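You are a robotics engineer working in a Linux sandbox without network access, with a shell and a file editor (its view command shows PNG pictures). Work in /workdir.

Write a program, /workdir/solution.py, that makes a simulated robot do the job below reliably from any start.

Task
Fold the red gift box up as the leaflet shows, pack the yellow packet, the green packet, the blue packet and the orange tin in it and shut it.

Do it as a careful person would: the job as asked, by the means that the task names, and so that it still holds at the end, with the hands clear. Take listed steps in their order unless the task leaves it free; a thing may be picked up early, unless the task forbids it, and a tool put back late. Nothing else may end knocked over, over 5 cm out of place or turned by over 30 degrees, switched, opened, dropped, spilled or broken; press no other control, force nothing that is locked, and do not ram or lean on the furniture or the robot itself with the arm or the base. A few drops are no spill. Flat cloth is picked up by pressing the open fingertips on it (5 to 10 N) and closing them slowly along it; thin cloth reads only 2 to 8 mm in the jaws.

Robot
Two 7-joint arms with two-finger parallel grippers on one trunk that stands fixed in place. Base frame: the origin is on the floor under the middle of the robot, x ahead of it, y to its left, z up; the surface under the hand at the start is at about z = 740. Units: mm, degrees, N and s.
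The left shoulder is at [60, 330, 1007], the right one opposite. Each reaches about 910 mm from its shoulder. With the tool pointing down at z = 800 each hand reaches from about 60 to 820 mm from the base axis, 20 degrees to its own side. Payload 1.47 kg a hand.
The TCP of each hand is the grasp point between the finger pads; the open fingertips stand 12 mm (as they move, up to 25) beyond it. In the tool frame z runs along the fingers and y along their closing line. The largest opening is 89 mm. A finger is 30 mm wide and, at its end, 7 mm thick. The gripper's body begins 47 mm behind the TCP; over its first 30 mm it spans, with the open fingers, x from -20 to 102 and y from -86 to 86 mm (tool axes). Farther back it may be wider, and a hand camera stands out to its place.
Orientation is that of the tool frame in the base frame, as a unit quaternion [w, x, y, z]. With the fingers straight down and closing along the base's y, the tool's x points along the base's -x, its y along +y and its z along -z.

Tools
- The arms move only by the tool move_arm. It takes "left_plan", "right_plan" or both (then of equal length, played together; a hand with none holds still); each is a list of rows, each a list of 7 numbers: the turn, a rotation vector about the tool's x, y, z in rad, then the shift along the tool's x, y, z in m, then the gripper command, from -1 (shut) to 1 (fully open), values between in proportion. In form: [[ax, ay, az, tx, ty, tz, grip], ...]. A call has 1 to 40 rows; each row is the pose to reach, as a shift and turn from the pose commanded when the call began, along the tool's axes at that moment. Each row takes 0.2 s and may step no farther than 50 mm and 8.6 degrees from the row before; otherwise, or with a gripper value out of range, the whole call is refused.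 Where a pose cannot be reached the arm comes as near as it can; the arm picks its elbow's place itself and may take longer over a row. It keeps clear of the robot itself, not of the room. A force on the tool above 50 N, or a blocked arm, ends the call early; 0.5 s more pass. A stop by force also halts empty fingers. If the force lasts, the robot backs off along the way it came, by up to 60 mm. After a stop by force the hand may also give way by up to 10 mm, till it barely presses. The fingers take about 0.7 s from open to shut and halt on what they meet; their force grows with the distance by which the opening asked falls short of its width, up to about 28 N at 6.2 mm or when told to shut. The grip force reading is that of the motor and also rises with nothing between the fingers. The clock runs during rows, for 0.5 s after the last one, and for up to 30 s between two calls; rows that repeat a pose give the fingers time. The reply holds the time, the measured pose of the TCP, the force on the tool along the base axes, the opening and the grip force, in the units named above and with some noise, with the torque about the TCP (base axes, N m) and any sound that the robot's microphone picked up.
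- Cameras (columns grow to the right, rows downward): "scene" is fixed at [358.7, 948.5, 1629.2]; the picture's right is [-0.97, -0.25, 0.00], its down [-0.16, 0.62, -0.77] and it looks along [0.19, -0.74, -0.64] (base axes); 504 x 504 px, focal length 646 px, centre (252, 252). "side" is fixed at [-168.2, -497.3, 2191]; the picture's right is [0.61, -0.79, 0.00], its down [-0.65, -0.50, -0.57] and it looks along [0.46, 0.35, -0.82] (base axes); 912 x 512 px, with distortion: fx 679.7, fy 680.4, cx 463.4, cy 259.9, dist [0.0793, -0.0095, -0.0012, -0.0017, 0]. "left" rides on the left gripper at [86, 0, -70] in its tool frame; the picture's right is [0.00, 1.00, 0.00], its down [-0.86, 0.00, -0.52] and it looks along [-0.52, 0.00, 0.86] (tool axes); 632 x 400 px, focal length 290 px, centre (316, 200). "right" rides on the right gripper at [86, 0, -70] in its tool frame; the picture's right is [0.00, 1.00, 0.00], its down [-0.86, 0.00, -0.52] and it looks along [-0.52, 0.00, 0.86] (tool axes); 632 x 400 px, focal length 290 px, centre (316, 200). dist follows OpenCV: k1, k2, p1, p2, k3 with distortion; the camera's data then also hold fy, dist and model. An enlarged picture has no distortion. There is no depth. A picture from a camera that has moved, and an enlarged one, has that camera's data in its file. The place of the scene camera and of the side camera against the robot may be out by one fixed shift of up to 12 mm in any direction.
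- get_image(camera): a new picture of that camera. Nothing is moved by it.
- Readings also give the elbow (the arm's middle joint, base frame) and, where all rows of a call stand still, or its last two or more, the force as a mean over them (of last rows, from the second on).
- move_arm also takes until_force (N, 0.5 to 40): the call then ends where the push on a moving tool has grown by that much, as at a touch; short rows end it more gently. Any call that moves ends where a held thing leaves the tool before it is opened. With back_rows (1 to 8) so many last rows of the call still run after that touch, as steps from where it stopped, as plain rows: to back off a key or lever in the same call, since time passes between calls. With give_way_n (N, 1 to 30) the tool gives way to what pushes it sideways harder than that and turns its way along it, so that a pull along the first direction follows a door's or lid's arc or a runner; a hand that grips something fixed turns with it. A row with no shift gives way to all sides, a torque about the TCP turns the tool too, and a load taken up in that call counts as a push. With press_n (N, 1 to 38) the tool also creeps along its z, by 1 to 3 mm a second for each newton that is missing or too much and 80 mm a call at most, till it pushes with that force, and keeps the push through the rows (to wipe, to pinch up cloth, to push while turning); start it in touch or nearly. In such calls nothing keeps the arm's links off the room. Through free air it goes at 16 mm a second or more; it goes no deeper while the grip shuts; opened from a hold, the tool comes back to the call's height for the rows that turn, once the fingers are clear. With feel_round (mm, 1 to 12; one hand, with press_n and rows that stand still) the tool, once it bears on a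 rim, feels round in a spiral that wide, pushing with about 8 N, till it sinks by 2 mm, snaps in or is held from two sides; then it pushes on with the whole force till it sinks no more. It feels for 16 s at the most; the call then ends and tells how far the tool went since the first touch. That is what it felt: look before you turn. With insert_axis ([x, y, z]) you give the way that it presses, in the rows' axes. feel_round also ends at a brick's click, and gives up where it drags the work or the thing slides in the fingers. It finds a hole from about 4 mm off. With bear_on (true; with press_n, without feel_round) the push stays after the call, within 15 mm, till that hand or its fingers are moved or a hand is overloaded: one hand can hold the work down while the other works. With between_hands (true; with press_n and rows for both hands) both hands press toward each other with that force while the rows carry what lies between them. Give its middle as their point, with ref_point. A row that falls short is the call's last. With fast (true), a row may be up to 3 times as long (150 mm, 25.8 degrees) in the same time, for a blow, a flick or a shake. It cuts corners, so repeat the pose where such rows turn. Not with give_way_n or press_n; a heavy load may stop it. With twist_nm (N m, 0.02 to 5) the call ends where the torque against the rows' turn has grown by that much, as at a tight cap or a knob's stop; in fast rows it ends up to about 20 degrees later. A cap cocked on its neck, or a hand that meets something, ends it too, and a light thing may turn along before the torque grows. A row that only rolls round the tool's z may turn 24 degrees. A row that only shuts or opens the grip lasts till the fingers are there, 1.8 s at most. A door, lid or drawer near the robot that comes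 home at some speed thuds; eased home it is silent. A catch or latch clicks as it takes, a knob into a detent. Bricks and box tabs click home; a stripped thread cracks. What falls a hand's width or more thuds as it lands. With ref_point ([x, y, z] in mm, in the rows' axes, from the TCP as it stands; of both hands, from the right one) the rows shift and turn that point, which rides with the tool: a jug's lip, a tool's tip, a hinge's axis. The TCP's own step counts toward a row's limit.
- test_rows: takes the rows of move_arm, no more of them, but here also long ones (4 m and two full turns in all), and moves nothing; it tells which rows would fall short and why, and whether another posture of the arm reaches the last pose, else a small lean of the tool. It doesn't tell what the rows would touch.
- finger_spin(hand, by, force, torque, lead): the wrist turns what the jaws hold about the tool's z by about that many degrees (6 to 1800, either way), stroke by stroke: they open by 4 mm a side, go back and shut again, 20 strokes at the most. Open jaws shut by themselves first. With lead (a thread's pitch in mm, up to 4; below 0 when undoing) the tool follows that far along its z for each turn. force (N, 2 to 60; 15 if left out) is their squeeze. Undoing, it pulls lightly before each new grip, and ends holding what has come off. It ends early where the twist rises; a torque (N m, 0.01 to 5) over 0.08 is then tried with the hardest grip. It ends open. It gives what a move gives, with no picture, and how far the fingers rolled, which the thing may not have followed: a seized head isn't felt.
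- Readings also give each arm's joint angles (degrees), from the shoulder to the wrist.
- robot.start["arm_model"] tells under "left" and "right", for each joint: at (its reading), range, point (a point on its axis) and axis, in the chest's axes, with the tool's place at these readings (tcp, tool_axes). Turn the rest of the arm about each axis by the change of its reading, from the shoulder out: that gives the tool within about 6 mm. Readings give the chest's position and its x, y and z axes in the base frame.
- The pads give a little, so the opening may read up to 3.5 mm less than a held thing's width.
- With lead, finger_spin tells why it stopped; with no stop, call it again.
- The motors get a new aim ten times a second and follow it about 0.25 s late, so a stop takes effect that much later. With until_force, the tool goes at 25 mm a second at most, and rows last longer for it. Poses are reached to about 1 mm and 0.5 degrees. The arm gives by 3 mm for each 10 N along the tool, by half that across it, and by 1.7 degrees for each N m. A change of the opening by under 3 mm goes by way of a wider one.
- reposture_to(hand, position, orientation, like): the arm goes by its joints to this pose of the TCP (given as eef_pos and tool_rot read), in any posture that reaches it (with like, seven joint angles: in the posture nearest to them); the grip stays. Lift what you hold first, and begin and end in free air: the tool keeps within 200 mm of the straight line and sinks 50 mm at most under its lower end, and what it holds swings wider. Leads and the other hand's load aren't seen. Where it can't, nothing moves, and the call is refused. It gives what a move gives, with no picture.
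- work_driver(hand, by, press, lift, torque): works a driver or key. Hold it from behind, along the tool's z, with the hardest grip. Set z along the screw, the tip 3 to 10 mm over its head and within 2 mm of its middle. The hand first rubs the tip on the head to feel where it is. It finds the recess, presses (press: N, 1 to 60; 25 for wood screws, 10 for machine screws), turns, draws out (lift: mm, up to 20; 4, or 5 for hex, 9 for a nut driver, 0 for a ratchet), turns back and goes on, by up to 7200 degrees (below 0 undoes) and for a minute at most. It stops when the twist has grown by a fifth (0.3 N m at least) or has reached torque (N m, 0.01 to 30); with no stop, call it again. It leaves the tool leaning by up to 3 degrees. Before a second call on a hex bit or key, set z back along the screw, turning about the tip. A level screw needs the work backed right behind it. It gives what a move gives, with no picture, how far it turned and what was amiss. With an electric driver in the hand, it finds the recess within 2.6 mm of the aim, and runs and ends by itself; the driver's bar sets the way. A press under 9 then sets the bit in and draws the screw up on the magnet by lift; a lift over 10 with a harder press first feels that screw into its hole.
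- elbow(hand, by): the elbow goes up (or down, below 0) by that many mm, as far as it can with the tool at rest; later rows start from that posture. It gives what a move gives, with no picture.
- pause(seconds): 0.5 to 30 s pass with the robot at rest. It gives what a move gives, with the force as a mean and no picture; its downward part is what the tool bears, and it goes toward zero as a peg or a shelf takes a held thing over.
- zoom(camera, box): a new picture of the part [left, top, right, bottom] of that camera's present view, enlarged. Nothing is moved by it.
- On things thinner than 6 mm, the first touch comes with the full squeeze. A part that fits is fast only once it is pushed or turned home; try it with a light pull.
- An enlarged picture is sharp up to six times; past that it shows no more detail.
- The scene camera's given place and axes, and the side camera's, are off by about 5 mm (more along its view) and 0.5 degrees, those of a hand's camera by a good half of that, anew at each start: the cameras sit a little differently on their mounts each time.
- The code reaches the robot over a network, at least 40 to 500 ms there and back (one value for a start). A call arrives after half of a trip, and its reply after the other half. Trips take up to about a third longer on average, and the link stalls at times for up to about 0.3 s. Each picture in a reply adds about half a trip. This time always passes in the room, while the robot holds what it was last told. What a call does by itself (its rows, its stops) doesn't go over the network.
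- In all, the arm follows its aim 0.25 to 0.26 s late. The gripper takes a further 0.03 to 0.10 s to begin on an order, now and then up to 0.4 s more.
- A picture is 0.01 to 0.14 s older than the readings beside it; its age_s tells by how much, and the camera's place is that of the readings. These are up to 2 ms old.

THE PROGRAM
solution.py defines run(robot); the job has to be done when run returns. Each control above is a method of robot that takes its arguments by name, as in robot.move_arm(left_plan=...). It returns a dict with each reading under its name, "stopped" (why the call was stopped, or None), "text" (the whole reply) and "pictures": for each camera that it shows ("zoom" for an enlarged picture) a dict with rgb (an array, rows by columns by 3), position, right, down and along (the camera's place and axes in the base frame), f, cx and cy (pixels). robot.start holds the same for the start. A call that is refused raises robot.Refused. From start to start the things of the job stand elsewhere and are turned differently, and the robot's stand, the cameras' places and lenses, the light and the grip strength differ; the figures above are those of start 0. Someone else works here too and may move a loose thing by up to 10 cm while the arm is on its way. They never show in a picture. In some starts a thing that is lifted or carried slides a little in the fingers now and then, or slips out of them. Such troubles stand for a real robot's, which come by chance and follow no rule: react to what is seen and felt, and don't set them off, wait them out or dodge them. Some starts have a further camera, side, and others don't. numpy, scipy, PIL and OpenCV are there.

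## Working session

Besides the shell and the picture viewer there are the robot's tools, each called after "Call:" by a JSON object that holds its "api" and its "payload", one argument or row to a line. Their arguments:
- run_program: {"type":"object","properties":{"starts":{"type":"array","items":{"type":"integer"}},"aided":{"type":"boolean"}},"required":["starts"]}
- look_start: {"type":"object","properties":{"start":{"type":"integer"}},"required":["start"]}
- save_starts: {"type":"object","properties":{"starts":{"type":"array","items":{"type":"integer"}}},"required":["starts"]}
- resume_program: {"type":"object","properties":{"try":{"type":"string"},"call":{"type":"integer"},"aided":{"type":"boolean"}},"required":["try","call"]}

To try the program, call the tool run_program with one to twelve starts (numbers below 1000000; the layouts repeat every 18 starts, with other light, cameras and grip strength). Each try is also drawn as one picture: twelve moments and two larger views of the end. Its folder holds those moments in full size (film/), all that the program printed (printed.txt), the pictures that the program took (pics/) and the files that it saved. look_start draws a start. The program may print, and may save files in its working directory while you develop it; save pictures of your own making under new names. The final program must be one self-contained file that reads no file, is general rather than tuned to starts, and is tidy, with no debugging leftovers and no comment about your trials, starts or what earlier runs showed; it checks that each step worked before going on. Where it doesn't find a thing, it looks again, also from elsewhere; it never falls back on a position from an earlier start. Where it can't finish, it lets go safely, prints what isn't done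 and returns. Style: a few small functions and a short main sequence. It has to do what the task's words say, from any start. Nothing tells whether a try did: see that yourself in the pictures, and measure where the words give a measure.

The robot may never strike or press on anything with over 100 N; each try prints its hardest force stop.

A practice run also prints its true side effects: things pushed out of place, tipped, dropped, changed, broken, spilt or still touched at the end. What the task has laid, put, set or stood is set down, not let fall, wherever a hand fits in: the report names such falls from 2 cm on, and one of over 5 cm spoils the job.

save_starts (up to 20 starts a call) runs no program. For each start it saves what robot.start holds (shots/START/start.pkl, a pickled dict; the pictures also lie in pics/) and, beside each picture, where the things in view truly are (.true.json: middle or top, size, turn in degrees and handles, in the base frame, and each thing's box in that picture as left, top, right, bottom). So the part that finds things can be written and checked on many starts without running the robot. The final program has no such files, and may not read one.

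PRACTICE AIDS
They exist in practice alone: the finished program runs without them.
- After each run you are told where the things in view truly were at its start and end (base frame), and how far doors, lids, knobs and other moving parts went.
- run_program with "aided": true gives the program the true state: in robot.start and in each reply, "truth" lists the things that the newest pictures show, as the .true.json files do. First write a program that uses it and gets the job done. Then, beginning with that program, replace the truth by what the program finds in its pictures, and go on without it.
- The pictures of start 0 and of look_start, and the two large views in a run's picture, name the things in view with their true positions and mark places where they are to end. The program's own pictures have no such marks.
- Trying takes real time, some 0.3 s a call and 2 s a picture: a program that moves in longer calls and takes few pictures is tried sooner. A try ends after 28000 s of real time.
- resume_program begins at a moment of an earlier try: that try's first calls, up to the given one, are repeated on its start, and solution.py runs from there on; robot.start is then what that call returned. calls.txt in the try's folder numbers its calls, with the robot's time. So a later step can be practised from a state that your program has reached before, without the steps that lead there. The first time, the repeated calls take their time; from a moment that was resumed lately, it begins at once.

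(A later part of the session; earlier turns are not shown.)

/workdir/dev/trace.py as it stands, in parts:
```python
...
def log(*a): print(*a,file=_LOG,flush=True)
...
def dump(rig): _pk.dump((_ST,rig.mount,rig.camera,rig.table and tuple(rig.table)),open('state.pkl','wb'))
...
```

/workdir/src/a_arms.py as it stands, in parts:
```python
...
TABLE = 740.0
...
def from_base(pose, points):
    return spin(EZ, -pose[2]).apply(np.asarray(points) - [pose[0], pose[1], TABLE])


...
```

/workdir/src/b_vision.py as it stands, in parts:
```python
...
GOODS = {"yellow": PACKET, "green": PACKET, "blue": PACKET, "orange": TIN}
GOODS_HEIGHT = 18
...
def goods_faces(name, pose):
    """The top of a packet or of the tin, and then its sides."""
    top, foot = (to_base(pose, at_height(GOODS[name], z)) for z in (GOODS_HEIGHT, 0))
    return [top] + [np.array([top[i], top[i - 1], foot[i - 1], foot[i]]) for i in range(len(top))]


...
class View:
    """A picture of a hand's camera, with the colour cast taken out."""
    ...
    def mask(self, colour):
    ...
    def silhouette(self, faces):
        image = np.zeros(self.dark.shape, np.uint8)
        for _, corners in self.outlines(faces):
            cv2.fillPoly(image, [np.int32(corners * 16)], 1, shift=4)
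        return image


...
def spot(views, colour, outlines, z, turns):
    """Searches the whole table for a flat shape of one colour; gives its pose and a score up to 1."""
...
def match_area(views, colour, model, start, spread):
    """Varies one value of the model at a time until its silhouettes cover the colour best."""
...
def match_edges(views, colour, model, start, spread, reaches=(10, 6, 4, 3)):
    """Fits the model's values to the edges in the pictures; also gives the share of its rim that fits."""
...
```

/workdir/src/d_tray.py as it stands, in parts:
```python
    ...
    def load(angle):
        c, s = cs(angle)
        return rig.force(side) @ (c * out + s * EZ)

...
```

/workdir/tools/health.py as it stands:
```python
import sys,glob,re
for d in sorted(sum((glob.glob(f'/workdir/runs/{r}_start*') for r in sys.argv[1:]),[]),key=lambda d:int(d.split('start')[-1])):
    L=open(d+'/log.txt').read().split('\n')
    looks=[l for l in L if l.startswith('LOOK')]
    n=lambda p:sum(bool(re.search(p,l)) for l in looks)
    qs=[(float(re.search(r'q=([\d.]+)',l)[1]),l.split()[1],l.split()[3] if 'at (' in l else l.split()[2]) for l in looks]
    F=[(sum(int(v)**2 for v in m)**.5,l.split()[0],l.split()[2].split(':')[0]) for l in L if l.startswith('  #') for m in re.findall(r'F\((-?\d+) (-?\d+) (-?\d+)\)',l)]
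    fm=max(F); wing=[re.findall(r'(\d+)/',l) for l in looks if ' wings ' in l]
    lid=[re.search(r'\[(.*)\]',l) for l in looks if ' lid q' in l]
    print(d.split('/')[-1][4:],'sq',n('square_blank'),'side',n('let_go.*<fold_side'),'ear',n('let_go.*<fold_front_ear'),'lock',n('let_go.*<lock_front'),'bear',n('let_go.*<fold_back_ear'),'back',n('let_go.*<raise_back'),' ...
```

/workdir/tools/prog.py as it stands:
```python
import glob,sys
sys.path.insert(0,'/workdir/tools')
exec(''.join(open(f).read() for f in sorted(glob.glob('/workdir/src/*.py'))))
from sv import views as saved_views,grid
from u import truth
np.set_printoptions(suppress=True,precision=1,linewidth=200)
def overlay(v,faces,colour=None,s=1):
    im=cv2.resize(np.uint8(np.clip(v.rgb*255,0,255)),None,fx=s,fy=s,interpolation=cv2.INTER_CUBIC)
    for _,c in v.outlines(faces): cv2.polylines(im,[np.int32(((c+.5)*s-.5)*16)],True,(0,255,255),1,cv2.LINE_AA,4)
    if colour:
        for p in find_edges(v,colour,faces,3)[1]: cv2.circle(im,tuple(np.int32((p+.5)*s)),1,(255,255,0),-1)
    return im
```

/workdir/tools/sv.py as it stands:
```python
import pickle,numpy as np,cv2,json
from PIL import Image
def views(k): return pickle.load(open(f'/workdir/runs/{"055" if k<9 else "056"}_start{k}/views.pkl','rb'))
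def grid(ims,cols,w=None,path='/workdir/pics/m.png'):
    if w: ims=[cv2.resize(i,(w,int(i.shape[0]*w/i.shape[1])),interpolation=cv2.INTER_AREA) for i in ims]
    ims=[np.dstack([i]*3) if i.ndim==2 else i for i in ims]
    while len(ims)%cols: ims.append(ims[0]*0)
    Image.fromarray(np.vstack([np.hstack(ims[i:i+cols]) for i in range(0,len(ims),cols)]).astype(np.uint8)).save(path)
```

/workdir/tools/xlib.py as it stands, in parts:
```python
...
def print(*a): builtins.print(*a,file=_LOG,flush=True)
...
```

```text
truly, at the start (base frame, mm): red gift box middle [467.0, 226.0, 741.0], turned -85.0 degrees; yellow packet middle [383.0, -18.0, 749.0], turned 157.0 degrees; red gift box inside top [468.0, 226.0, 743.0], turned -85.0 degrees; green packet middle [509.0, 8.0, 749.0], turned 54.0 degrees; blue packet middle [634.0, 36.0, 749.0], turned -66.0 degrees; orange tin middle [734.0, 31.0, 749.0], turned -49.0 degrees; herb basket middle [519.0, -125.0, 767.0], turned 90.0 degrees; spreader disc middle [414.0, -130.0, 748.0], turned 90.0 degrees; red tea plaque middle [384.0, -240.0, 766.0], turned -90.0 degrees; riser stem middle [634.0, -135.0, 822.0], turned 90.0 degrees; red gift box front wall middle [373.0, 217.0, 741.0], turned to -0.0 degrees (shut 90.0, open 0.0); red gift box wall top middle [345.0, 215.0, 741.0], turned to -0.0 degrees (shut 90.0, open 0.0); red gift box inner wall middle [318.0, 212.0, 741.0], turned to -0.0 degrees (shut 90.0, open 0.0); red gift box right side middle [478.0, 100.0, 741.0], turned to 0.0 degrees (shut 90.0, open 0.0); red gift box right front ear middle [383.0, 92.0, 741.0], turned to -0.0 degrees (shut 90.0, open 0.0); red gift box left front ear middle [361.0, 343.0, 741.0], turned to -0.0 degrees (shut 90.0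, open 0.0)
truly, at the end (base frame, mm): red gift box middle [410.0, 237.0, 741.0], turned -89.0 degrees; yellow packet middle [445.0, 236.0, 752.0], turned -89.0 degrees; red gift box inside top [412.0, 237.0, 743.0], turned -89.0 degrees; green packet middle [411.0, 300.0, 752.0], turned -179.0 degrees; blue packet middle [411.0, 173.0, 752.0], turned 2.0 degrees; orange tin middle [391.0, 235.0, 752.0], turned 70.0 degrees; red gift box left lid wing middle [413.0, 333.0, 772.0], turned to 91.8 degrees (shut 90.0, open 0.0); red gift box right lid wing middle [416.0, 140.0, 772.0], turned to 92.9 degrees (shut 90.0, open 0.0); red gift box left side middle [409.0, 338.0, 766.0], turned to 89.5 degrees (shut 90.0, open 0.0); red gift box right side middle [412.0, 135.0, 766.0], turned to 89.5 degrees (shut 90.0, open 0.0); red gift box left front ear middle [343.0, 308.0, 766.0], turned to 89.6 degrees (shut 90.0, open 0.0); red gift box left back ear middle [475.0, 312.0, 766.0], turned to 89.4 degrees (shut 90.0, open 0.0); red gift box right front ear middle [345.0, 163.0, 766.0], turned to 89.6 degrees (shut 90.0, open 0.0); red gift box right back ear middle [477.0, 163.0, 766.0], turned to 89.4 degrees (shut 90.0, open 0.0); red gift box lid middle [418.0, 237.0, 790.0], turned to 92.7 degrees (shut 90.0, open 0.0); red gift box wall top middle [344.0, 236.0, 790.0], turned to 90.9 degrees (shut 90.0, open 0.0)
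truly, parts that move: red gift box front wall turns from 90 (shut) to 0 (open) degrees: -0 at the start, -0.1 to 90.6 on the way, 89.4 at the end; red gift box wall top turns from 90 (shut) to 0 (open) degrees: -0 at the start, -0 to 97.3 on the way, 90.9 at the end; red gift box inner wall turns from 90 (shut) to 0 (open) degrees: -0 at the start, -0 to 108.4 on the way, 88.3 at the end; red gift box right side turns from 90 (shut) to 0 (open) degrees: 0 at the start, -0.1 to 134.2 on the way, 89.5 at the end; red gift box right front ear turns from 90 (shut) to 0 (open) degrees: -0 at the start, -0.1 to 146.5 on the way, 89.6 at the end; red gift box left front ear turns from 90 (shut) to 0 (open) degrees: -0 at the start, -1.7 to 144 on the way, 89.6 at the end; red gift box left side turns from 90 (shut) to 0 (open) degrees: 0 at the start, 0 to 135.2 on the way, 89.5 at the end; red gift box back wall turns from 90 (shut) to 0 (open) degrees: -0 at the start, -1.5 to 70.4 on the way, 12.8 at the end

start 43: the program ran to its end; ended at 832 s after 383 calls; force stops 0; side effects: none; picture: runs/073_start43/film.png
truly, at the start (base frame, mm): red gift box middle [496.0, 157.0, 741.0], turned -105.0 degrees; yellow packet middle [325.0, -51.0, 749.0], turned 135.0 degrees; red gift box inside top [498.0, 157.0, 743.0], turned -105.0 degrees; green packet middle [467.0, -88.0, 749.0], turned 39.0 degrees; blue packet middle [567.0, -130.0, 749.0], turned 5.0 degrees; orange tin middle [724.0, -133.0, 749.0], turned -127.0 degrees; herb basket middle [469.0, -225.0, 767.0], turned 90.0 degrees; riser stem middle [584.0, -235.0, 822.0], turned 90.0 degrees; spreader disc middle [364.0, -230.0, 748.0], turned 90.0 degrees; red tea plaque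 middle [334.0, -340.0, 766.0], turned -90.0 degrees; red gift box front wall middle [405.0, 181.0, 741.0], turned to -0.0 degrees (shut 90.0, open 0.0); red gift box wall top middle [378.0, 188.0, 741.0], turned to -0.0 degrees (shut 90.0, open 0.0); red gift box inner wall middle [352.0, 195.0, 741.0], turned to -0.0 degrees (shut 90.0, open 0.0); brass gourd urn middle [486.0, -431.0, 814.0], turned -90.0 degrees; red gift box left front ear middle [436.0, 303.0, 741.0], turned to -0.0 degrees (shut 90.0, open 0.0); red gift box left side middle [528.0, 279.0, 741.0], turned to 0.0 degrees (shut 90.0, open 0.0)
truly, at the end (base frame, mm): red gift box middle [411.0, 128.0, 741.0], turned -88.0 degrees; yellow packet middle [448.0, 129.0, 752.0], turned 93.0 degrees; red gift box inside top [412.0, 128.0, 743.0], turned -88.0 degrees; green packet middle [409.0, 192.0, 752.0], turned 3.0 degrees; blue packet middle [415.0, 64.0, 752.0], turned 3.0 degrees; orange tin middle [391.0, 127.0, 752.0], turned 89.0 degrees; red gift box left lid wing middle [411.0, 225.0, 772.0], turned to 91.5 degrees (shut 90.0, open 0.0); red gift box right lid wing middle [419.0, 31.0, 772.0], turned to 90.5 degrees (shut 90.0, open 0.0); red gift box left side middle [407.0, 230.0, 766.0], turned to 89.5 degrees (shut 90.0, open 0.0); red gift box right side middle [415.0, 26.0, 766.0], turned to 89.5 degrees (shut 90.0, open 0.0); red gift box left back ear middle [474.0, 205.0, 766.0], turned to 89.4 degrees (shut 90.0, open 0.0); red gift box left front ear middle [342.0, 198.0, 766.0], turned to 89.6 degrees (shut 90.0, open 0.0); red gift box right back ear middle [480.0, 56.0, 766.0], turned to 89.4 degrees (shut 90.0, open 0.0); red gift box right front ear middle [348.0,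 53.0, 766.0], turned to 89.6 degrees (shut 90.0, open 0.0); red gift box lid middle [418.0, 128.0, 791.0], turned to 92.4 degrees (shut 90.0, open 0.0); red gift box wall top middle [345.0, 125.0, 791.0], turned to 89.0 degrees (shut 90.0, open 0.0)
truly, parts that move: red gift box front wall turns from 90 (shut) to 0 (open) degrees: -0 at the start, -0.2 to 90.7 on the way, 89.4 at the end; red gift box wall top turns from 90 (shut) to 0 (open) degrees: -0 at the start, -0 to 92.7 on the way, 89 at the end; red gift box inner wall turns from 90 (shut) to 0 (open) degrees: -0 at the start, -0 to 122.2 on the way, 90.2 at the end; red gift box left front ear turns from 90 (shut) to 0 (open) degrees: -0 at the start, -3.3 to 148.4 on the way, 89.6 at the end; red gift box left side turns from 90 (shut) to 0 (open) degrees: 0 at the start, 0 to 136.1 on the way, 89.5 at the end; red gift box right back ear turns from 90 (shut) to 0 (open) degrees: 0 at the start, -1.2 to 152.9 on the way, 89.4 at the end; red gift box right side turns from 90 (shut) to 0 (open) degrees: 0 at the start, -0.1 to 134.9 on the way, 89.5 at the end; red gift box right front ear turns from 90 (shut) to 0 (open) degrees: -0 at the start, -1.2 to 146.5 on the way, 89.6 at the end

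start 44: the program ran to its end; ended at 843 s after 398 calls; force stops 0; side effects: none; picture: runs/073_start44/film.png
truly, at the start (base frame, mm): red gift box middle [462.0, 118.0, 741.0], turned -96.0 degrees; yellow packet middle [314.0, -86.0, 749.0], turned 163.0 degrees; red gift box inside top [464.0, 118.0, 743.0], turned -96.0 degrees; green packet middle [419.0, -70.0, 749.0], turned -40.0 degrees; blue packet middle [511.0, -208.0, 749.0], turned 35.0 degrees; orange tin middle [646.0, -178.0, 749.0], turned -159.0 degrees; red gift box front wall middle [369.0, 129.0, 741.0], turned to -0.0 degrees (shut 90.0, open 0.0); red gift box wall top middle [341.0, 132.0, 741.0], turned to -0.0 degrees (shut 90.0, open 0.0); red gift box left side middle [476.0, 244.0, 741.0], turned to 0.0 degrees (shut 90.0, open 0.0); red gift box left front ear middle [382.0, 254.0, 741.0], turned to -0.0 degrees (shut 90.0, open 0.0); red gift box inner wall middle [314.0, 135.0, 741.0], turned to -0.0 degrees (shut 90.0, open 0.0); red gift box back wall middle [556.0, 108.0, 741.0], turned to -0.0 degrees (shut 90.0, open 0.0); red gift box left back ear middle [569.0, 233.0, 741.0], turned to 0.0 degrees (shut 90.0, open 0.0); red gift box right side middle [449.0, -7.0, 741.0], turned to 0.0 degrees (shut 90.0, open 0.0); red gift box right front ear middle [354.0, 4.0, 741.0], turned to -0.0 degrees (shut 90.0, open 0.0); red gift box right back ear middle [541.0, -17.0, 741.0], turned to 0.0 degrees (shut 90.0, open 0.0)
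truly, at the end (base frame, mm): red gift box middle [420.0, 126.0, 741.0], turned -89.0 degrees; yellow packet middle [458.0, 126.0, 752.0], turned 91.0 degrees; red gift box inside top [422.0, 126.0, 743.0], turned -89.0 degrees; green packet middle [421.0, 189.0, 752.0], turned 1.0 degrees; blue packet middle [422.0, 59.0, 752.0], turned 1.0 degrees; orange tin middle [399.0, 126.0, 752.0], turned 53.0 degrees; red gift box left lid wing middle [423.0, 223.0, 772.0], turned to 92.0 degrees (shut 90.0, open 0.0); red gift box right lid wing middle [426.0, 29.0, 772.0], turned to 89.1 degrees (shut 90.0, open 0.0); red gift box left side middle [418.0, 228.0, 766.0], turned to 89.5 degrees (shut 90.0, open 0.0); red gift box right side middle [422.0, 25.0, 766.0], turned to 89.5 degrees (shut 90.0, open 0.0); red gift box left back ear middle [485.0, 202.0, 766.0], turned to 89.4 degrees (shut 90.0, open 0.0); red gift box right front ear middle [355.0, 53.0, 766.0], turned to 89.6 degrees (shut 90.0, open 0.0); red gift box left front ear middle [353.0, 198.0, 766.0], turned to 89.6 degrees (shut 90.0, open 0.0); red gift box right back ear middle [487.0, 53.0, 766.0], turned to 89.4 degrees (shut 90.0, open 0.0); red gift box lid middle [427.0, 126.0, 790.0], turned to 92.8 degrees (shut 90.0, open 0.0); red gift box wall top middle [354.0, 125.0, 790.0], turned to 91.1 degrees (shut 90.0, open 0.0)
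truly, parts that move: red gift box front wall turns from 90 (shut) to 0 (open) degrees: -0 at the start, -0.2 to 90.6 on the way, 89.4 at the end; red gift box wall top turns from 90 (shut) to 0 (open) degrees: -0 at the start, -0.1 to 98 on the way, 91.1 at the end; red gift box left side turns from 90 (shut) to 0 (open) degrees: 0 at the start, 0 to 136.4 on the way, 89.5 at the end; red gift box left front ear turns from 90 (shut) to 0 (open) degrees: -0 at the start, -3.8 to 146.2 on the way, 89.6 at the end; red gift box inner wall turns from 90 (shut) to 0 (open) degrees: -0 at the start, -0 to 109.4 on the way, 88.1 at the end; red gift box back wall turns from 90 (shut) to 0 (open) degrees: -0 at the start, -1.5 to 70.3 on the way, 13.2 at the end; red gift box left back ear turns from 90 (shut) to 0 (open) degrees: 0 at the start, -3.8 to 151 on the way, 89.4 at the end; red gift box right side turns from 90 (shut) to 0 (open) degrees: 0 at the start, 0 to 135.9 on the way, 89.5 at the end

start 45: the program ran to its end; ended at 793 s after 382 calls; force stops 0; side effects: none; picture: runs/073_start45/film.png
truly, at the start (base frame, mm): red gift box middle [457.0, 96.0, 741.0], turned -97.0 degrees; yellow packet middle [352.0, -134.0, 749.0], turned -133.0 degrees; red gift box inside top [459.0, 96.0, 743.0], turned -97.0 degrees; green packet middle [609.0, -176.0, 749.0], turned 86.0 degrees; blue packet middle [520.0, -131.0, 749.0], turned 2.0 degrees; orange tin middle [696.0, -180.0, 749.0], turned -11.0 degrees; herb basket middle [469.0, -275.0, 767.0], turned 90.0 degrees; riser stem middle [584.0, -285.0, 822.0], turned 90.0 degrees; spreader disc middle [364.0, -280.0, 748.0], turned 90.0 degrees; red tea plaque middle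 [334.0, -390.0, 766.0], turned -90.0 degrees; brass gourd urn middle [486.0, -481.0, 814.0], turned -90.0 degrees; red gift box front wall middle [364.0, 108.0, 741.0], turned to -0.0 degrees (shut 90.0, open 0.0); red gift box back wall middle [550.0, 84.0, 741.0], turned to -0.0 degrees (shut 90.0, open 0.0); red gift box wall top middle [336.0, 111.0, 741.0], turned to -0.0 degrees (shut 90.0, open 0.0); red gift box left side middle [473.0, 221.0, 741.0], turned to 0.0 degrees (shut 90.0, open 0.0); red gift box right side middle [441.0, -29.0, 741.0], turned to 0.0 degrees (shut 90.0, open 0.0)
truly, at the end (base frame, mm): red gift box middle [414.0, 110.0, 741.0], turned -90.0 degrees; yellow packet middle [451.0, 111.0, 752.0], turned 91.0 degrees; red gift box inside top [415.0, 110.0, 743.0], turned -90.0 degrees; green packet middle [414.0, 172.0, 752.0], turned -179.0 degrees; blue packet middle [415.0, 49.0, 752.0], turned 0.0 degrees; orange tin middle [394.0, 110.0, 752.0], turned -158.0 degrees; red gift box left lid wing middle [417.0, 207.0, 772.0], turned to 90.5 degrees (shut 90.0, open 0.0); red gift box right lid wing middle [419.0, 14.0, 772.0], turned to 93.3 degrees (shut 90.0, open 0.0); red gift box left side middle [413.0, 212.0, 766.0], turned to 89.5 degrees (shut 90.0, open 0.0); red gift box right side middle [414.0, 8.0, 766.0], turned to 89.5 degrees (shut 90.0, open 0.0); red gift box left back ear middle [479.0, 185.0, 766.0], turned to 89.4 degrees (shut 90.0, open 0.0); red gift box left front ear middle [347.0, 182.0, 766.0], turned to 89.6 degrees (shut 90.0, open 0.0); red gift box right back ear middle [480.0, 36.0, 766.0], turned to 89.4 degrees (shut 90.0, open 0.0); red gift box right front ear middle [348.0, 37.0, 766.0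], turned to 89.6 degrees (shut 90.0, open 0.0); red gift box lid middle [421.0, 110.0, 790.0], turned to 92.7 degrees (shut 90.0, open 0.0); red gift box wall top middle [348.0, 110.0, 790.0], turned to 90.7 degrees (shut 90.0, open 0.0)
truly, parts that move: red gift box front wall turns from 90 (shut) to 0 (open) degrees: -0 at the start, -0.1 to 90.6 on the way, 89.4 at the end; red gift box back wall turns from 90 (shut) to 0 (open) degrees: -0 at the start, -1.6 to 70.8 on the way, 13.4 at the end; red gift box wall top turns from 90 (shut) to 0 (open) degrees: -0 at the start, -0.1 to 96.9 on the way, 90.7 at the end; red gift box left side turns from 90 (shut) to 0 (open) degrees: 0 at the start, 0 to 136.2 on the way, 89.5 at the end; red gift box right side turns from 90 (shut) to 0 (open) degrees: 0 at the start, 0 to 135.9 on the way, 89.5 at the end; red gift box left front ear turns from 90 (shut) to 0 (open) degrees: -0 at the start, -3.6 to 146.2 on the way, 89.6 at the end; red gift box left back ear turns from 90 (shut) to 0 (open) degrees: 0 at the start, -3.5 to 150.6 on the way, 89.4 at the end; red gift box right front ear turns from 90 (shut) to 0 (open) degrees: -0 at the start, -2.9 to 147.4 on the way, 89.6 at the end

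start 46: the program ran to its end; ended at 843 s after 406 calls; force stops 0; side effects: none; picture: runs/073_start46/film.png
truly, at the start (base frame, mm): red gift box middle [512.0, 142.0, 741.0], turned -69.0 degrees; yellow packet middle [373.0, -112.0, 749.0], turned -93.0 degrees; red gift box inside top [513.0, 142.0, 743.0], turned -69.0 degrees; green packet middle [457.0, -109.0, 749.0], turned -110.0 degrees; blue packet middle [558.0, -121.0, 749.0], turned 125.0 degrees; orange tin middle [770.0, -76.0, 749.0], turned -127.0 degrees; herb basket middle [469.0, -225.0, 767.0], turned 90.0 degrees; spreader disc middle [364.0, -230.0, 748.0], turned 90.0 degrees; riser stem middle [584.0, -235.0, 822.0], turned 90.0 degrees; red gift box front wall middle [424.0, 108.0, 741.0], turned to -0.0 degrees (shut 90.0, open 0.0); red gift box wall top middle [398.0, 98.0, 741.0], turned to -0.0 degrees (shut 90.0, open 0.0); red gift box left front ear middle [378.0, 225.0, 741.0], turned to -0.0 degrees (shut 90.0, open 0.0); red tea plaque middle [334.0, -340.0, 766.0], turned -90.0 degrees; red gift box inner wall middle [373.0, 88.0, 741.0], turned to -0.0 degrees (shut 90.0, open 0.0); red gift box left side middle [467.0, 260.0, 741.0], turned to 0.0 degrees (shut 90.0, open 0.0); red gift box right front ear middle [468.0, -10.0, 741.0], turned to -0.0 degrees (shut 90.0, open 0.0)
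truly, at the end (base frame, mm): red gift box middle [415.0, 137.0, 741.0], turned -91.0 degrees; yellow packet middle [451.0, 137.0, 752.0], turned 89.0 degrees; red gift box inside top [417.0, 137.0, 743.0], turned -91.0 degrees; green packet middle [417.0, 202.0, 752.0], turned -2.0 degrees; blue packet middle [414.0, 71.0, 752.0], turned 179.0 degrees; orange tin middle [397.0, 136.0, 752.0], turned 63.0 degrees; red gift box left lid wing middle [421.0, 234.0, 772.0], turned to 90.7 degrees (shut 90.0, open 0.0); red gift box right lid wing middle [418.0, 41.0, 772.0], turned to 92.7 degrees (shut 90.0, open 0.0); red gift box left side middle [417.0, 239.0, 766.0], turned to 89.5 degrees (shut 90.0, open 0.0); red gift box right side middle [413.0, 36.0, 766.0], turned to 89.5 degrees (shut 90.0, open 0.0); red gift box left back ear middle [483.0, 210.0, 766.0], turned to 89.4 degrees (shut 90.0, open 0.0); red gift box left front ear middle [351.0, 211.0, 766.0], turned to 89.6 degrees (shut 90.0, open 0.0); red gift box right front ear middle [348.0, 66.0, 766.0], turned to 89.6 degrees (shut 90.0, open 0.0); red gift box right back ear middle [480.0, 62.0, 766.0], turned to 89.4 degrees (shut 90.0, open 0.0); red gift box lid middle [422.0, 137.0, 791.0], turned to 92.5 degrees (shut 90.0, open 0.0); red gift box wall top middle [349.0, 139.0, 791.0], turned to 89.2 degrees (shut 90.0, open 0.0)
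truly, parts that move: red gift box front wall turns from 90 (shut) to 0 (open) degrees: -0 at the start, -0.2 to 90.7 on the way, 89.4 at the end; red gift box wall top turns from 90 (shut) to 0 (open) degrees: -0 at the start, -0.1 to 92.5 on the way, 89.2 at the end; red gift box left front ear turns from 90 (shut) to 0 (open) degrees: -0 at the start, -2.7 to 146.2 on the way, 89.6 at the end; red gift box inner wall turns from 90 (shut) to 0 (open) degrees: -0 at the start, -0 to 122.6 on the way, 90 at the end; red gift box left side turns from 90 (shut) to 0 (open) degrees: 0 at the start, 0 to 135.8 on the way, 89.5 at the end; red gift box right front ear turns from 90 (shut) to 0 (open) degrees: -0 at the start, -3.8 to 146.9 on the way, 89.6 at the end; red gift box right side turns from 90 (shut) to 0 (open) degrees: 0 at the start, 0 to 136.4 on the way, 89.5 at the end; red gift box left back ear turns from 90 (shut) to 0 (open) degrees: 0 at the start, -2.7 to 150.2 on the way, 89.4 at the end

start 47: the program ran to its end; ended at 884 s after 418 calls; force stops 0; side effects: none; picture: runs/073_start47/film.png
truly, at the start (base frame, mm): red gift box middle [473.0, 168.0, 741.0], turned -91.0 degrees; yellow packet middle [389.0, -37.0, 749.0], turned -171.0 degrees; red gift box inside top [474.0, 168.0, 743.0], turned -91.0 degrees; green packet middle [493.0, -89.0, 749.0], turned 149.0 degrees; blue packet middle [750.0, -68.0, 749.0], turned -174.0 degrees; orange tin middle [603.0, -146.0, 749.0], turned -67.0 degrees; red gift box back wall middle [566.0, 166.0, 741.0], turned to -0.0 degrees (shut 90.0, open 0.0); red gift box left back ear middle [568.0, 292.0, 741.0], turned to 0.0 degrees (shut 90.0, open 0.0); red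 gift box lid middle [655.0, 165.0, 741.0], turned to -0.0 degrees (shut 90.0, open 0.0); red gift box left side middle [475.0, 294.0, 741.0], turned to 0.0 degrees (shut 90.0, open 0.0); red gift box left lid wing middle [660.0, 280.0, 741.0], turned to 0.0 degrees (shut 90.0, open 0.0); herb basket middle [469.0, -225.0, 767.0], turned 90.0 degrees; red gift box right back ear middle [564.0, 40.0, 741.0], turned to 0.0 degrees (shut 90.0, open 0.0); red gift box front wall middle [379.0, 169.0, 741.0], turned to -0.0 degrees (shut 90.0, open 0.0); red gift box right side middle [471.0, 41.0, 741.0], turned to 0.0 degrees (shut 90.0, open 0.0); riser stem middle [584.0, -235.0, 822.0], turned 90.0 degrees
truly, at the end (base frame, mm): red gift box middle [414.0, 143.0, 741.0], turned -89.0 degrees; yellow packet middle [451.0, 143.0, 752.0], turned 92.0 degrees; red gift box inside top [415.0, 143.0, 743.0], turned -89.0 degrees; green packet middle [413.0, 203.0, 752.0], turned -179.0 degrees; blue packet middle [417.0, 78.0, 752.0], turned -180.0 degrees; orange tin middle [393.0, 141.0, 752.0], turned -127.0 degrees; red gift box left lid wing middle [416.0, 240.0, 772.0], turned to 92.0 degrees (shut 90.0, open 0.0); red gift box right lid wing middle [420.0, 47.0, 772.0], turned to 90.7 degrees (shut 90.0, open 0.0); red gift box left side middle [411.0, 245.0, 766.0], turned to 89.5 degrees (shut 90.0, open 0.0); red gift box right side middle [416.0, 42.0, 766.0], turned to 89.5 degrees (shut 90.0, open 0.0); red gift box left back ear middle [478.0, 219.0, 766.0], turned to 89.4 degrees (shut 90.0, open 0.0); red gift box left front ear middle [346.0, 214.0, 766.0], turned to 89.6 degrees (shut 90.0, open 0.0); red gift box right front ear middle [349.0, 69.0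, 766.0], turned to 89.6 degrees (shut 90.0, open 0.0); red gift box right back ear middle [481.0, 71.0, 766.0], turned to 89.4 degrees (shut 90.0, open 0.0); red gift box lid middle [421.0, 143.0, 790.0], turned to 92.6 degrees (shut 90.0, open 0.0); red gift box wall top middle [348.0, 142.0, 791.0], turned to 89.4 degrees (shut 90.0, open 0.0)
truly, parts that move: red gift box back wall turns from 90 (shut) to 0 (open) degrees: -0 at the start, -1.6 to 71.2 on the way, 14 at the end; red gift box left back ear turns from 90 (shut) to 0 (open) degrees: 0 at the start, -4 to 151.6 on the way, 89.4 at the end; red gift box lid turns from 90 (shut) to 0 (open) degrees: -0 at the start, -0.5 to 92.8 on the way, 92.6 at the end; red gift box left side turns from 90 (shut) to 0 (open) degrees: 0 at the start, 0 to 136.5 on the way, 89.5 at the end; red gift box left lid wing turns from 90 (shut) to 0 (open) degrees: 0 at the start, 0 to 157.8 on the way, 92 at the end; red gift box right back ear turns from 90 (shut) to 0 (open) degrees: 0 at the start, -1 to 152.9 on the way, 89.4 at the end; red gift box front wall turns from 90 (shut) to 0 (open) degrees: -0 at the start, -0.2 to 90.8 on the way, 89.4 at the end; red gift box right side turns from 90 (shut) to 0 (open) degrees: 0 at the start, 0 to 134.8 on the way, 89.5 at the end
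```

```bash
cd /workdir && python tools/health.py 073; tools/lk 073 'FAIL|!!' 150 | grep -v 'heard: click, click$'
```

```text
start36 sq 2 side 2 ear 2 lock 1 bear 2 back 1 wings 87/90 flap 1 plans 6 lid 85.9+115.1 minq 0.85 fold_wings:1015<fold_lid F38 bear_down
start37 sq 2 side 2 ear 2 lock 1 bear 2 back 1 wings 89/93 flap 1 plans 5 lid 86.2+125.8 minq 0.87 lid F38 ease
start38 sq 5 side 2 ear 2 lock 1 bear 2 back 1 wings 90/94 flap 1 plans 4 lid 86.3+109. minq 0.86 let_go:685<fold_side F40 bear_down
start39 sq 2 side 2 ear 2 lock 1 bear 2 back 1 wings 89/94 flap 1 plans 4 lid 87.2+92.6 minq 0.87 sweep_wing:993<fold_wings F37 bear_down
start40 sq 2 side 2 ear 2 lock 1 bear 2 back 1 wings 89/91 flap 1 plans 4 lid 87.1+92. minq 0.84 put_in:1289<pack F37 bear_down
start41 sq 3 side 2 ear 2 lock 1 bear 2 back 1 wings 89/93 flap 1 plans 6 lid 86.8+103.7 minq 0.92 let_go:685<fold_flap F40 bear_down
start42 sq 2 side 2 ear 2 lock 1 bear 2 back 1 wings 91/92 flap 1 plans 4 lid 85.5+109.1 minq 0.88 fold_flap:1043<fold_lid F39 bear_down
start43 sq 2 side 2 ear 2 lock 1 bear 2 back 1 wings 91/89 flap 1 plans 4 lid 87.4+91.7 minq 0.88 fold_flap:1043<fold_lid F39 ease
start44 sq 2 side 2 ear 2 lock 1 bear 2 back 1 wings 92/90 flap 1 plans 5 lid 87.3+92.2 minq 0.9 wings F39 bear_down
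start45 sq 2 side 2 ear 2 lock 1 bear 2 back 1 wings 90/93 flap 1 plans 4 lid 86.2+105.1 minq 0.87 hold_floor:675<fold_front_ear F38 bear_down
start46 sq 3 side 2 ear 2 lock 1 bear 2 back 1 wings 90/93 flap 1 plans 6 lid 85.4+129.9 minq 0.91 wings F38 ease
start47 sq 1 side 2 ear 2 lock 1 bear 2 back 1 wings 91/90 flap 1 plans 8 lid 85.9+102.2 minq 0.74 hold_floor:675<fold_front_ear F39 bear_down
== 073_start36
== 073_start37
!! #342 pick_up:1234<put_in stopped in row 3 (right hand): the force on the tool passed its limit at 60 N (the readings are from after the stop); the 
== 073_start38
== 073_start39
== 073_start40
== 073_start41
!! #331 refused reposture_to it found no way there; nothing moved pick_up:1233<put_in
!! #332 pick_up:1233<put_in right hand out of reach, approached as far as the arm can: row 16 (row 16: the arm is stretched; short by 10.0 mm and 1.0 
!! #335 pick_up:1232<put_in right hand out of reach, approached as far as the arm can: row 2 (row 2: the arm is stretched; short by 6.0 mm and 0.0 deg
!! #336 pick_up:1232<put_in right hand out of reach, approached as far as the arm can: row 1 (row 1: the arm is stretched; short by 8.0 mm and 0.0 deg
!! #363 carry:1268<put_in stopped in row 15 (right hand): the held thing left the tool; the commanded pose is now the measured one
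== 073_start42
== 073_start43
== 073_start44
!! #330 carry:1268<put_in stopped in row 7 (right hand): the held thing left the tool; the commanded pose is now the measured one
== 073_start45
== 073_start46
== 073_start47
!! #336 carry:1268<put_in stopped in row 10 (right hand): the held thing left the tool; the commanded pose is now the measured one
!! #352 carry:1268<put_in stopped in row 6 (right hand): the held thing left the tool; the commanded pose is now the measured one
```

```bash
cd /workdir; NOBOX=1 tools/seg 073_start37 336 358 170; echo; NOBOX=1 tools/seg 073_start41 328 346 150
```

```text
#336 look_down:1213 r(64 0 149)F(-0 -0 0)g77  box  
#337 look_down:1214 r(64 0 150)F(0 -0 -0)g89  box  
GOODS #339 look_down:1215 y(1 40) g(-61 2) b(66 2)
PLAN orange tip(0.0 -2.4 5.1) w50 lean12 yaw91 open18 slot(0, -20, 330) yaw30 strain 0 0
#340 pick_up:1233 r(60 -20 174)F(0 0 0)g68  box  
!! #342 pick_up:1234 stopped in row 3 (right hand): the force on the tool passed its limit at 60 N (the readings are from after the stop); the commanded pose is now the m
#342 pick_up:1234 r(507 161 132)F(1 -1 5)g70  box  touch
GOODS #343 pick_up:1235 y(631 387)
#344 look_down:1213 r(507 159 148)F(1 -0 -0)g68  box  
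#345 look_down:1214 r(508 159 149)F(0 0 0)g89  box  
GOODS #347 look_down:1215 y(1 39) g(-60 1) b(65 1)
GOODS #349 look_down:1215 y(614 389)
GOODS #351 look_down:1215
GOODS #353 look_down:1215 o(203 348)
PLAN orange tip(0.0 -6.6 10.2) w50 lean33 yaw169 open18 slot(0, -20, 330) yaw30 strain 0 0
#354 pick_up:1233 r(280 180 174)F(0 0 0)g68  box  
#356 pick_up:1234 r(202 353 82)F(0 1 1)g68  box  
GOODS #357 pick_up:1235 o(202 348)
#358 pick_up:1244 r(200 354 36)F(1 1 0)g68  box  

#328 look_down:1214 r(-63 1 150)F(-0 -0 0)g89  box  
GOODS #330 look_down:1215 y(1 37) g(-63 2)
PLAN blue tip(0.0 2.4 5.1) w70 lean-12 yaw66 open18 slot(63, 1, 90) yaw270 strain 21 0
!! #331 refused reposture_to it found no way there; nothing moved pick_up:1233
!! #332 pick_up:1233 right hand out of reach, approached as far as the arm can: row 16 (row 16: the arm is stretched; short by 10.0 mm and 1.0 degrees
#332 pick_up:1233 r(324 356 145)F(-0 0 -0)g89  box  
#333 pick_up:1234 r(329 364 78)F(-0 0 -1)g89  box  
GOODS #334 pick_up:1235 b(359 380) o(271 325)
PLAN blue tip(-2.4 -0.0 10.1) w44 lean12 yaw152 open18 slot(63, 1, 270) yaw180 strain 0 0
!! #335 pick_up:1232 right hand out of reach, approached as far as the arm can: row 2 (row 2: the arm is stretched; short by 6.0 mm and 0.0 degrees)
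!! #336 pick_up:1232 right hand out of reach, approached as far as the arm can: row 1 (row 1: the arm is stretched; short by 8.0 mm and 0.0 degrees)
#336 pick_up:1232 r(330 362 128)F(-1 -1 0)g89  box  
#337 pick_up:1233 r(331 361 126)F(-0 -1 0)g62  box  
#339 pick_up:1234 r(357 383 82)F(0 0 0)g62  box  
GOODS #340 pick_up:1235 b(358 379) o(272 324)
#341 pick_up:1244 r(356 383 37)F(0 0 -0)g62  box  
#342 pick_up:1245 r(355 383 11)F(-0 -0 0)g62  box  
#343 pick_up:1246 r(355 382 10)F(-1 0 0)g44  box  
#344 pick_up:1247 r(355 382 11)F(1 -1 0)g44  box  
#345 carry:1268 r(189 -0 85)F(-1 0 -1)g44  box  
LOOK #346 put_in:1289 at (412 108 -89) q=0.97 err  | 
```

```bash
cd /workdir && grep GOODS runs/073_start37/log.txt | cut -c1-130; cat tools/gtest.py | head -20; cat tools/seegoods.py; ls runs/073_start37/goods*
```

```text
GOODS #12 t21 survey:531<run y(-4 440) g(-12 527) b(24 668) o(-18 800)
GOODS #16 t35 square_blank:637<run y(232 -106) g(225 -18) b(263 124) o(219 256)
GOODS #24 t60 square_blank:637<run y(240 -132) g(231 -46) b(269 97) o(225 227)
GOODS #152 t363 slide:889<fold_back_ear y(223 -129) g(218 -42) b(263 98) o(224 231)
GOODS #286 t685 pack:1308<run y(212 -9) g(204 77) b(243 217) o(203 352)
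GOODS #291 t700 pick_up:1235<put_in y(211 -10) g(203 76) o(511 153)
GOODS #305 t731 look_down:1215<<genexpr> y(1 39) g(204 76)
GOODS #308 t739 pick_up:1235<put_in g(202 76)
GOODS #322 t768 look_down:1215<<genexpr> y(0 40) g(-61 2)
GOODS #325 t775 pick_up:1235<put_in b(244 215)
GOODS #339 t802 look_down:1215<<genexpr> y(1 40) g(-61 2) b(66 2)
GOODS #343 t812 pick_up:1235<put_in y(631 387)
GOODS #347 t821 look_down:1215<<genexpr> y(1 39) g(-60 1) b(65 1)
GOODS #349 t827 look_down:1215<<genexpr> y(614 389)
GOODS #351 t832 look_down:1215<<genexpr>
GOODS #353 t835 look_down:1215<<genexpr> o(203 348)
GOODS #357 t845 pick_up:1235<put_in o(202 348)
GOODS #371 t875 look_down:1215<<genexpr> y(1 40) g(-64 1) b(65 2) o(0 -19)
# gtest.py RUNDIR NNN name : picture, mask and fit
from prog import *
import pickle,sys
from PIL import Image
d=glob.glob('/workdir/runs/'+sys.argv[1])[0]; name=sys.argv[3]
vs,T=pickle.load(open(f'{d}/goods{int(sys.argv[2]):03d}.pkl','rb')); views=[View(p,m) for p,m in vs]; w=views[0]
pose,score=spot(views,name,[GOODS[name]],GOODS_HEIGHT,[0] if name=='orange' else range(0,180,10))
model,spread=lambda v:goods_faces(name,v,0),np.array([5,5,8])
a=match_area(views,name,model,pose,spread); p,fit=match_edges(views,name,model,a,spread,(3,3)); print(pose,score,a,p,fit)
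t=[v for k,v in T.items() if k.startswith(name)][0]; print(t['centre'],t['yaw'])
im=np.uint8(np.clip(w.rgb*255,0,255)).copy(); m=np.dstack([w.mask(name)*255,w.dark*120,w.silhouette(model(p))*255]).astype(np.uint8)
for f,c in w.outlines(model(p)): cv2.polylines(im,[np.int32(c)],True,(255,0,255),1)
Image.fromarray(np.hstack([im,m])).save('/workdir/pics/m.png')
# seegoods.py RUNDIR NNN.. : show saved goods views with fits
from prog import *
import pickle,sys
d=glob.glob('/workdir/runs/'+sys.argv[1])[0]; ims=[]
for n in sys.argv[2:]:
    vs,T=pickle.load(open(f'{d}/goods{int(n):03d}.pkl','rb')); views=[View(p,m) for p,m in vs]
    faces=[]
    for name in GOODS:
        pose,score=spot(views,name,[GOODS[name]],GOODS_HEIGHT,[0] if name=='orange' else range(0,180,10))
        p=find_goods(views,name); print(n,name,pose,round(float(score),2),p)
        if p is not None: faces+=goods_faces(name,p,0)
    ims+=[overlay(w,faces,None,1.3) if faces else np.uint8(np.clip(w.rgb*255,0,255)) for w in views]
grid(ims,2,760)
runs/073_start37/goods012.pkl
runs/073_start37/goods016.pkl
runs/073_start37/goods024.pkl
runs/073_start37/goods152.pkl
runs/073_start37/goods286.pkl
runs/073_start37/goods291.pkl
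runs/073_start37/goods305.pkl
runs/073_start37/goods308.pkl
runs/073_start37/goods322.pkl
runs/073_start37/goods325.pkl
runs/073_start37/goods339.pkl
runs/073_start37/goods343.pkl
runs/073_start37/goods347.pkl
runs/073_start37/goods349.pkl
runs/073_start37/goods351.pkl
runs/073_start37/goods353.pkl
runs/073_start37/goods357.pkl
runs/073_start37/goods371.pkl
```

```bash
cd /workdir && cat tools/prog.py; cat > tools/cands.py <<'E'
# all goods candidates in saved views -> cands.pkl
from prog import *
import pickle,sys,os,re
from multiprocessing import Pool
cv2.setNumThreads(1)
def one(d):
    out=[]
    who={int(m[1]):m[2] for m in re.finditer(r'GOODS #(\d+) t\d+ (\w+)',open(d+'/log.txt').read())}
    st=pickle.load(open(d+'/state.pkl','rb'))[0]
    for f in sorted(glob.glob(d+'/goods*.pkl')):
        n=int(f[-7:-4]); vs,T=pickle.load(open(f,'rb')); views=[View(p,m) for p,m in vs]
        for name in GOODS:
            pose,score=spot(views,name,[GOODS[name]],GOODS_HEIGHT,[0] if name=='orange' else range(0,180,10))
            if score<0.3: continue
            model,spread=lambda v:goods_faces(name,v),np.array([5,5,8])
            p,fit=match_edges(views,name,model,match_area(views,name,model,pose,spread),spread,(3,3))
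            sil=[w.silhouette(model(p))>0 for w in views]; ms=[w.mask(name)>0 for w in views]
            px=np.concatenate([np.c_[w.hue[s&m],w.saturation[s&m],w.value[s&m]] for w,s,m in zip(views,sil,ms)])
            out.append(dict(run=d.split('/')[-1],n=n,who=who.get(n),name=name,score=float(score),fit=float(fit),pose=p,hsv=np.median(px,0) if len(px) else np.zeros(3),px=len(px),box=st[min(n,max(st))]['box'],before=st[n-1]['goods'].get(name)))
    return out
if __name__=='__main__':
    ds=sum((sorted(glob.glob(f'/workdir/runs/{r}_start*')) for r in sys.argv[1:]),[])
    pickle.dump(sum(Pool(2).map(one,ds,1),[]),open('/workdir/cands.pkl','wb'))
E
cd tools && time python cands.py 070 071 073
```

```text
import glob,sys
sys.path.insert(0,'/workdir/tools')
exec(''.join(open(f).read() for f in sorted(glob.glob('/workdir/src/*.py'))))
from sv import views as saved_views,grid
from u import truth
np.set_printoptions(suppress=True,precision=1,linewidth=200)
def overlay(v,faces,colour=None,s=1):
    im=cv2.resize(np.uint8(np.clip(v.rgb*255,0,255)),None,fx=s,fy=s,interpolation=cv2.INTER_CUBIC)
    for _,c in v.outlines(faces): cv2.polylines(im,[np.int32(((c+.5)*s-.5)*16)],True,(0,255,255),1,cv2.LINE_AA,4)
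    if colour:
        for p in find_edges(v,colour,faces,3)[1]: cv2.circle(im,tuple(np.int32((p+.5)*s)),1,(255,255,0),-1)
    return im
real	9m38.915s
user	18m17.195s
sys	0m4.336s
```

```bash
cd /workdir/tools && cat > cands2.py <<'E'
from prog import *
import pickle
C=pickle.load(open('/workdir/cands.pkl','rb'))
for c in C:
    c['d']=np.linalg.norm(c['pose'][:2]-c['before'][:2]) if c['before'] is not None else 0
    c['b']=from_base(c['box'],[*c['pose'][:2],TABLE])[:2]
    c['in']=c['who'] not in('survey','square_blank') and abs(c['b'][0])<100 and abs(c['b'][1])<70
ok=[c for c in C if c['d']<10 or c['in']]
for nm in GOODS:
    a=[c for c in ok if c['name']==nm and c['score']>.45]
    print(nm,len(a),'score',np.percentile([c['score'] for c in a],[1,5,50]).round(2).tolist(),'fit',np.percentile([c['fit'] for c in a],[1,5,50]).round(2).tolist(),'hue',np.percentile([c['hsv'][0] for c in a],[0,50,100]).round().tolist(),'sat',np.percentile([c['hsv'][1] for c in a],[0,50,100]).round(2).tolist(),'val',np.percentile([c['hsv'][2] for c in a],[0,50,100]).round(2).tolist())
for c in C:
    if not(c['d']<10 or c['in']) and c['score']>.4: print(c['run'][-2:],c['n'],c['who'][:6],c['name'][0],'d%.0f'%c['d'],c['b'].round().astype(int).tolist(),'s%.2f f%.2f'%(c['score'],c['fit']),'%.0f %.2f %.2f'%tuple(c['hsv']),c['px'])
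E
python cands2.py
```

```text
yellow 318 score [0.59, 0.66, 0.79] fit [0.36, 0.66, 0.96] hue [41.0, 43.0, 45.0] sat [0.62, 0.66, 0.72] val [0.36, 0.64, 0.89]
green 309 score [0.49, 0.56, 0.75] fit [0.19, 0.37, 0.86] hue [127.0, 136.0, 143.0] sat [0.26, 0.31, 0.42] val [0.27, 0.37, 0.61]
blue 277 score [0.5, 0.57, 0.81] fit [0.24, 0.52, 0.87] hue [214.0, 216.0, 218.0] sat [0.39, 0.5, 0.64] val [0.23, 0.45, 0.68]
orange 275 score [0.47, 0.56, 0.92] fit [0.34, 0.7, 0.98] hue [17.0, 23.0, 25.0] sat [0.36, 0.76, 0.83] val [0.28, 0.61, 0.9]
18 16 square o d22 [307, 129] s0.68 f0.20 23 0.74 0.31 340
18 382 pick_u o d21 [306, 253] s0.90 f1.00 24 0.81 0.56 3699
19 282 pick_u b d12 [230, 199] s0.96 f0.56 215 0.59 0.53 2260
19 316 pick_u b d13 [237, 207] s0.89 f0.59 215 0.55 0.40 9647
22 317 pick_u g d65 [186, 149] s0.82 f0.52 139 0.40 0.35 7060
24 283 pick_u o d364 [507, 129] s0.50 f0.00 15 0.59 0.17 1105
24 300 pick_u y d709 [703, 137] s0.61 f0.00 40 0.86 0.17 1551
24 300 pick_u o d439 [603, 151] s0.61 f0.00 30 0.94 0.12 479
30 16 square g d12 [315, -64] s0.85 f0.25 137 0.33 0.31 583
30 16 square o d12 [306, 74] s0.98 f0.40 22 0.73 0.34 489
30 283 pack g d12 [282, 53] s0.77 f0.85 139 0.35 0.39 3556
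30 283 pack o d13 [278, 193] s0.53 f0.96 24 0.75 0.77 2296
23 24 square b d17 [312, 250] s0.86 f0.25 215 0.51 0.21 578
23 288 pick_u o d382 [582, 119] s0.41 f0.00 15 0.61 0.11 812
23 322 pick_u b d16 [349, 374] s0.89 f0.90 216 0.53 0.32 8748
23 340 look_d b d180 [281, 207] s0.95 f0.83 215 0.56 0.40 4348
25 308 look_d g d42 [197, 9] s0.77 f0.95 133 0.32 0.35 2997
25 328 pick_u b d61 [203, 133] s0.69 f0.80 216 0.55 0.41 15012
25 332 pick_u b d20 [184, 128] s0.74 f0.63 216 0.54 0.42 9128
26 274 pack b d10 [325, 96] s0.86 f0.35 215 0.49 0.39 801
26 279 pick_u b d14 [335, 86] s0.67 f0.33 215 0.63 0.28 3495
26 296 pick_u b d14 [322, 90] s0.96 f0.64 215 0.58 0.38 7834
27 292 look_d b d15 [225, 98] s0.46 f0.29 215 0.50 0.44 1784
27 309 look_d b d14 [227, 96] s0.44 f0.21 215 0.52 0.42 1809
28 306 pick_u y d594 [590, 110] s0.54 f0.00 39 0.88 0.11 1040
28 350 look_d o d89 [238, 253] s0.67 f1.00 23 0.76 0.54 1746
29 289 pick_u y d640 [634, 142] s0.43 f0.00 34 0.66 0.14 544
29 325 pick_u y d622 [627, 50] s0.77 f0.05 39 0.86 0.19 783
31 308 pick_u o d325 [560, 31] s0.56 f0.00 16 0.62 0.12 1450
32 32 square b d34 [382, 143] s0.51 f0.20 216 0.65 0.19 288
32 40 square b d26 [389, 164] s0.87 f0.45 215 0.57 0.28 521
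32 48 square b d15 [371, 210] s0.86 f0.45 214 0.52 0.39 568
33 348 look_d b d110 [188, 107] s0.74 f0.72 216 0.47 0.46 5681
34 309 pick_u y d576 [569, 121] s0.94 f0.00 40 0.87 0.16 2514
35 329 pick_u b d10 [139, 312] s0.88 f0.36 216 0.60 0.29 3368
35 347 pick_u b d10 [146, 319] s0.79 f0.82 217 0.48 0.45 7249
36 16 square o d20 [308, 131] s0.67 f0.20 23 0.75 0.34 345
36 287 pack o d21 [311, 259] s0.84 f0.60 24 0.71 0.53 631
36 326 pick_u b d40 [277, -54] s0.89 f0.84 215 0.60 0.52 9447
36 330 pick_u b d19 [292, -65] s0.88 f0.61 215 0.60 0.54 9285
37 291 pick_u o d367 [511, 153] s0.86 f0.00 14 0.56 0.18 1413
37 343 pick_u y d719 [631, 387] s0.73 f0.42 37 0.55 0.39 3052
37 349 look_d y d706 [614, 389] s0.76 f0.24 37 0.55 0.36 2432
37 353 look_d o d366 [203, 348] s0.97 f1.00 24 0.74 0.79 2216
39 306 look_d g d13 [247, 252] s0.47 f0.20 138 0.41 0.37 1565
40 308 pick_u y d798 [697, 425] s0.42 f0.15 38 0.57 0.40 767
40 325 pick_u y d607 [607, 69] s0.42 f0.10 38 0.81 0.21 954
41 24 square b d13 [315, 254] s0.87 f0.25 215 0.57 0.32 559
41 160 slide b d12 [311, 272] s0.87 f0.20 216 0.58 0.27 615
41 294 pack b d12 [328, 363] s0.77 f0.10 217 0.60 0.25 465
41 299 pick_u o d395 [604, 111] s0.52 f0.00 18 0.62 0.15 1659
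41 334 pick_u b d35 [359, 380] s0.92 f0.78 216 0.59 0.46 7263
41 369 look_d o d103 [256, 222] s0.87 f0.89 19 0.45 0.97 4445
42 290 pick_u o d375 [528, 131] s0.52 f0.00 16 0.61 0.13 927
44 16 square b d11 [313, 66] s0.76 f0.10 215 0.54 0.23 583
44 291 pick_u b d25 [346, 88] s0.49 f0.39 215 0.63 0.27 2806
44 308 pick_u b d16 [330, 92] s0.99 f0.70 216 0.58 0.39 7941
46 316 pick_u y d628 [611, 184] s0.82 f0.00 41 0.86 0.16 1387
46 326 pick_u y d627 [611, 173] s0.83 f0.00 40 0.86 0.17 1516
46 326 pick_u g d71 [189, 1] s0.77 f0.65 142 0.38 0.39 20084
47 327 pick_u b d67 [283, 340] s0.78 f0.67 216 0.46 0.38 7985
47 342 look_d b d33 [273, 312] s0.69 f0.98 217 0.39 0.41 5033
47 356 look_d b d331 [164, -2] s0.68 f0.55 217 0.40 0.45 3076
47 377 pick_u y d619 [618, 41] s0.74 f0.00 39 0.88 0.14 839
```

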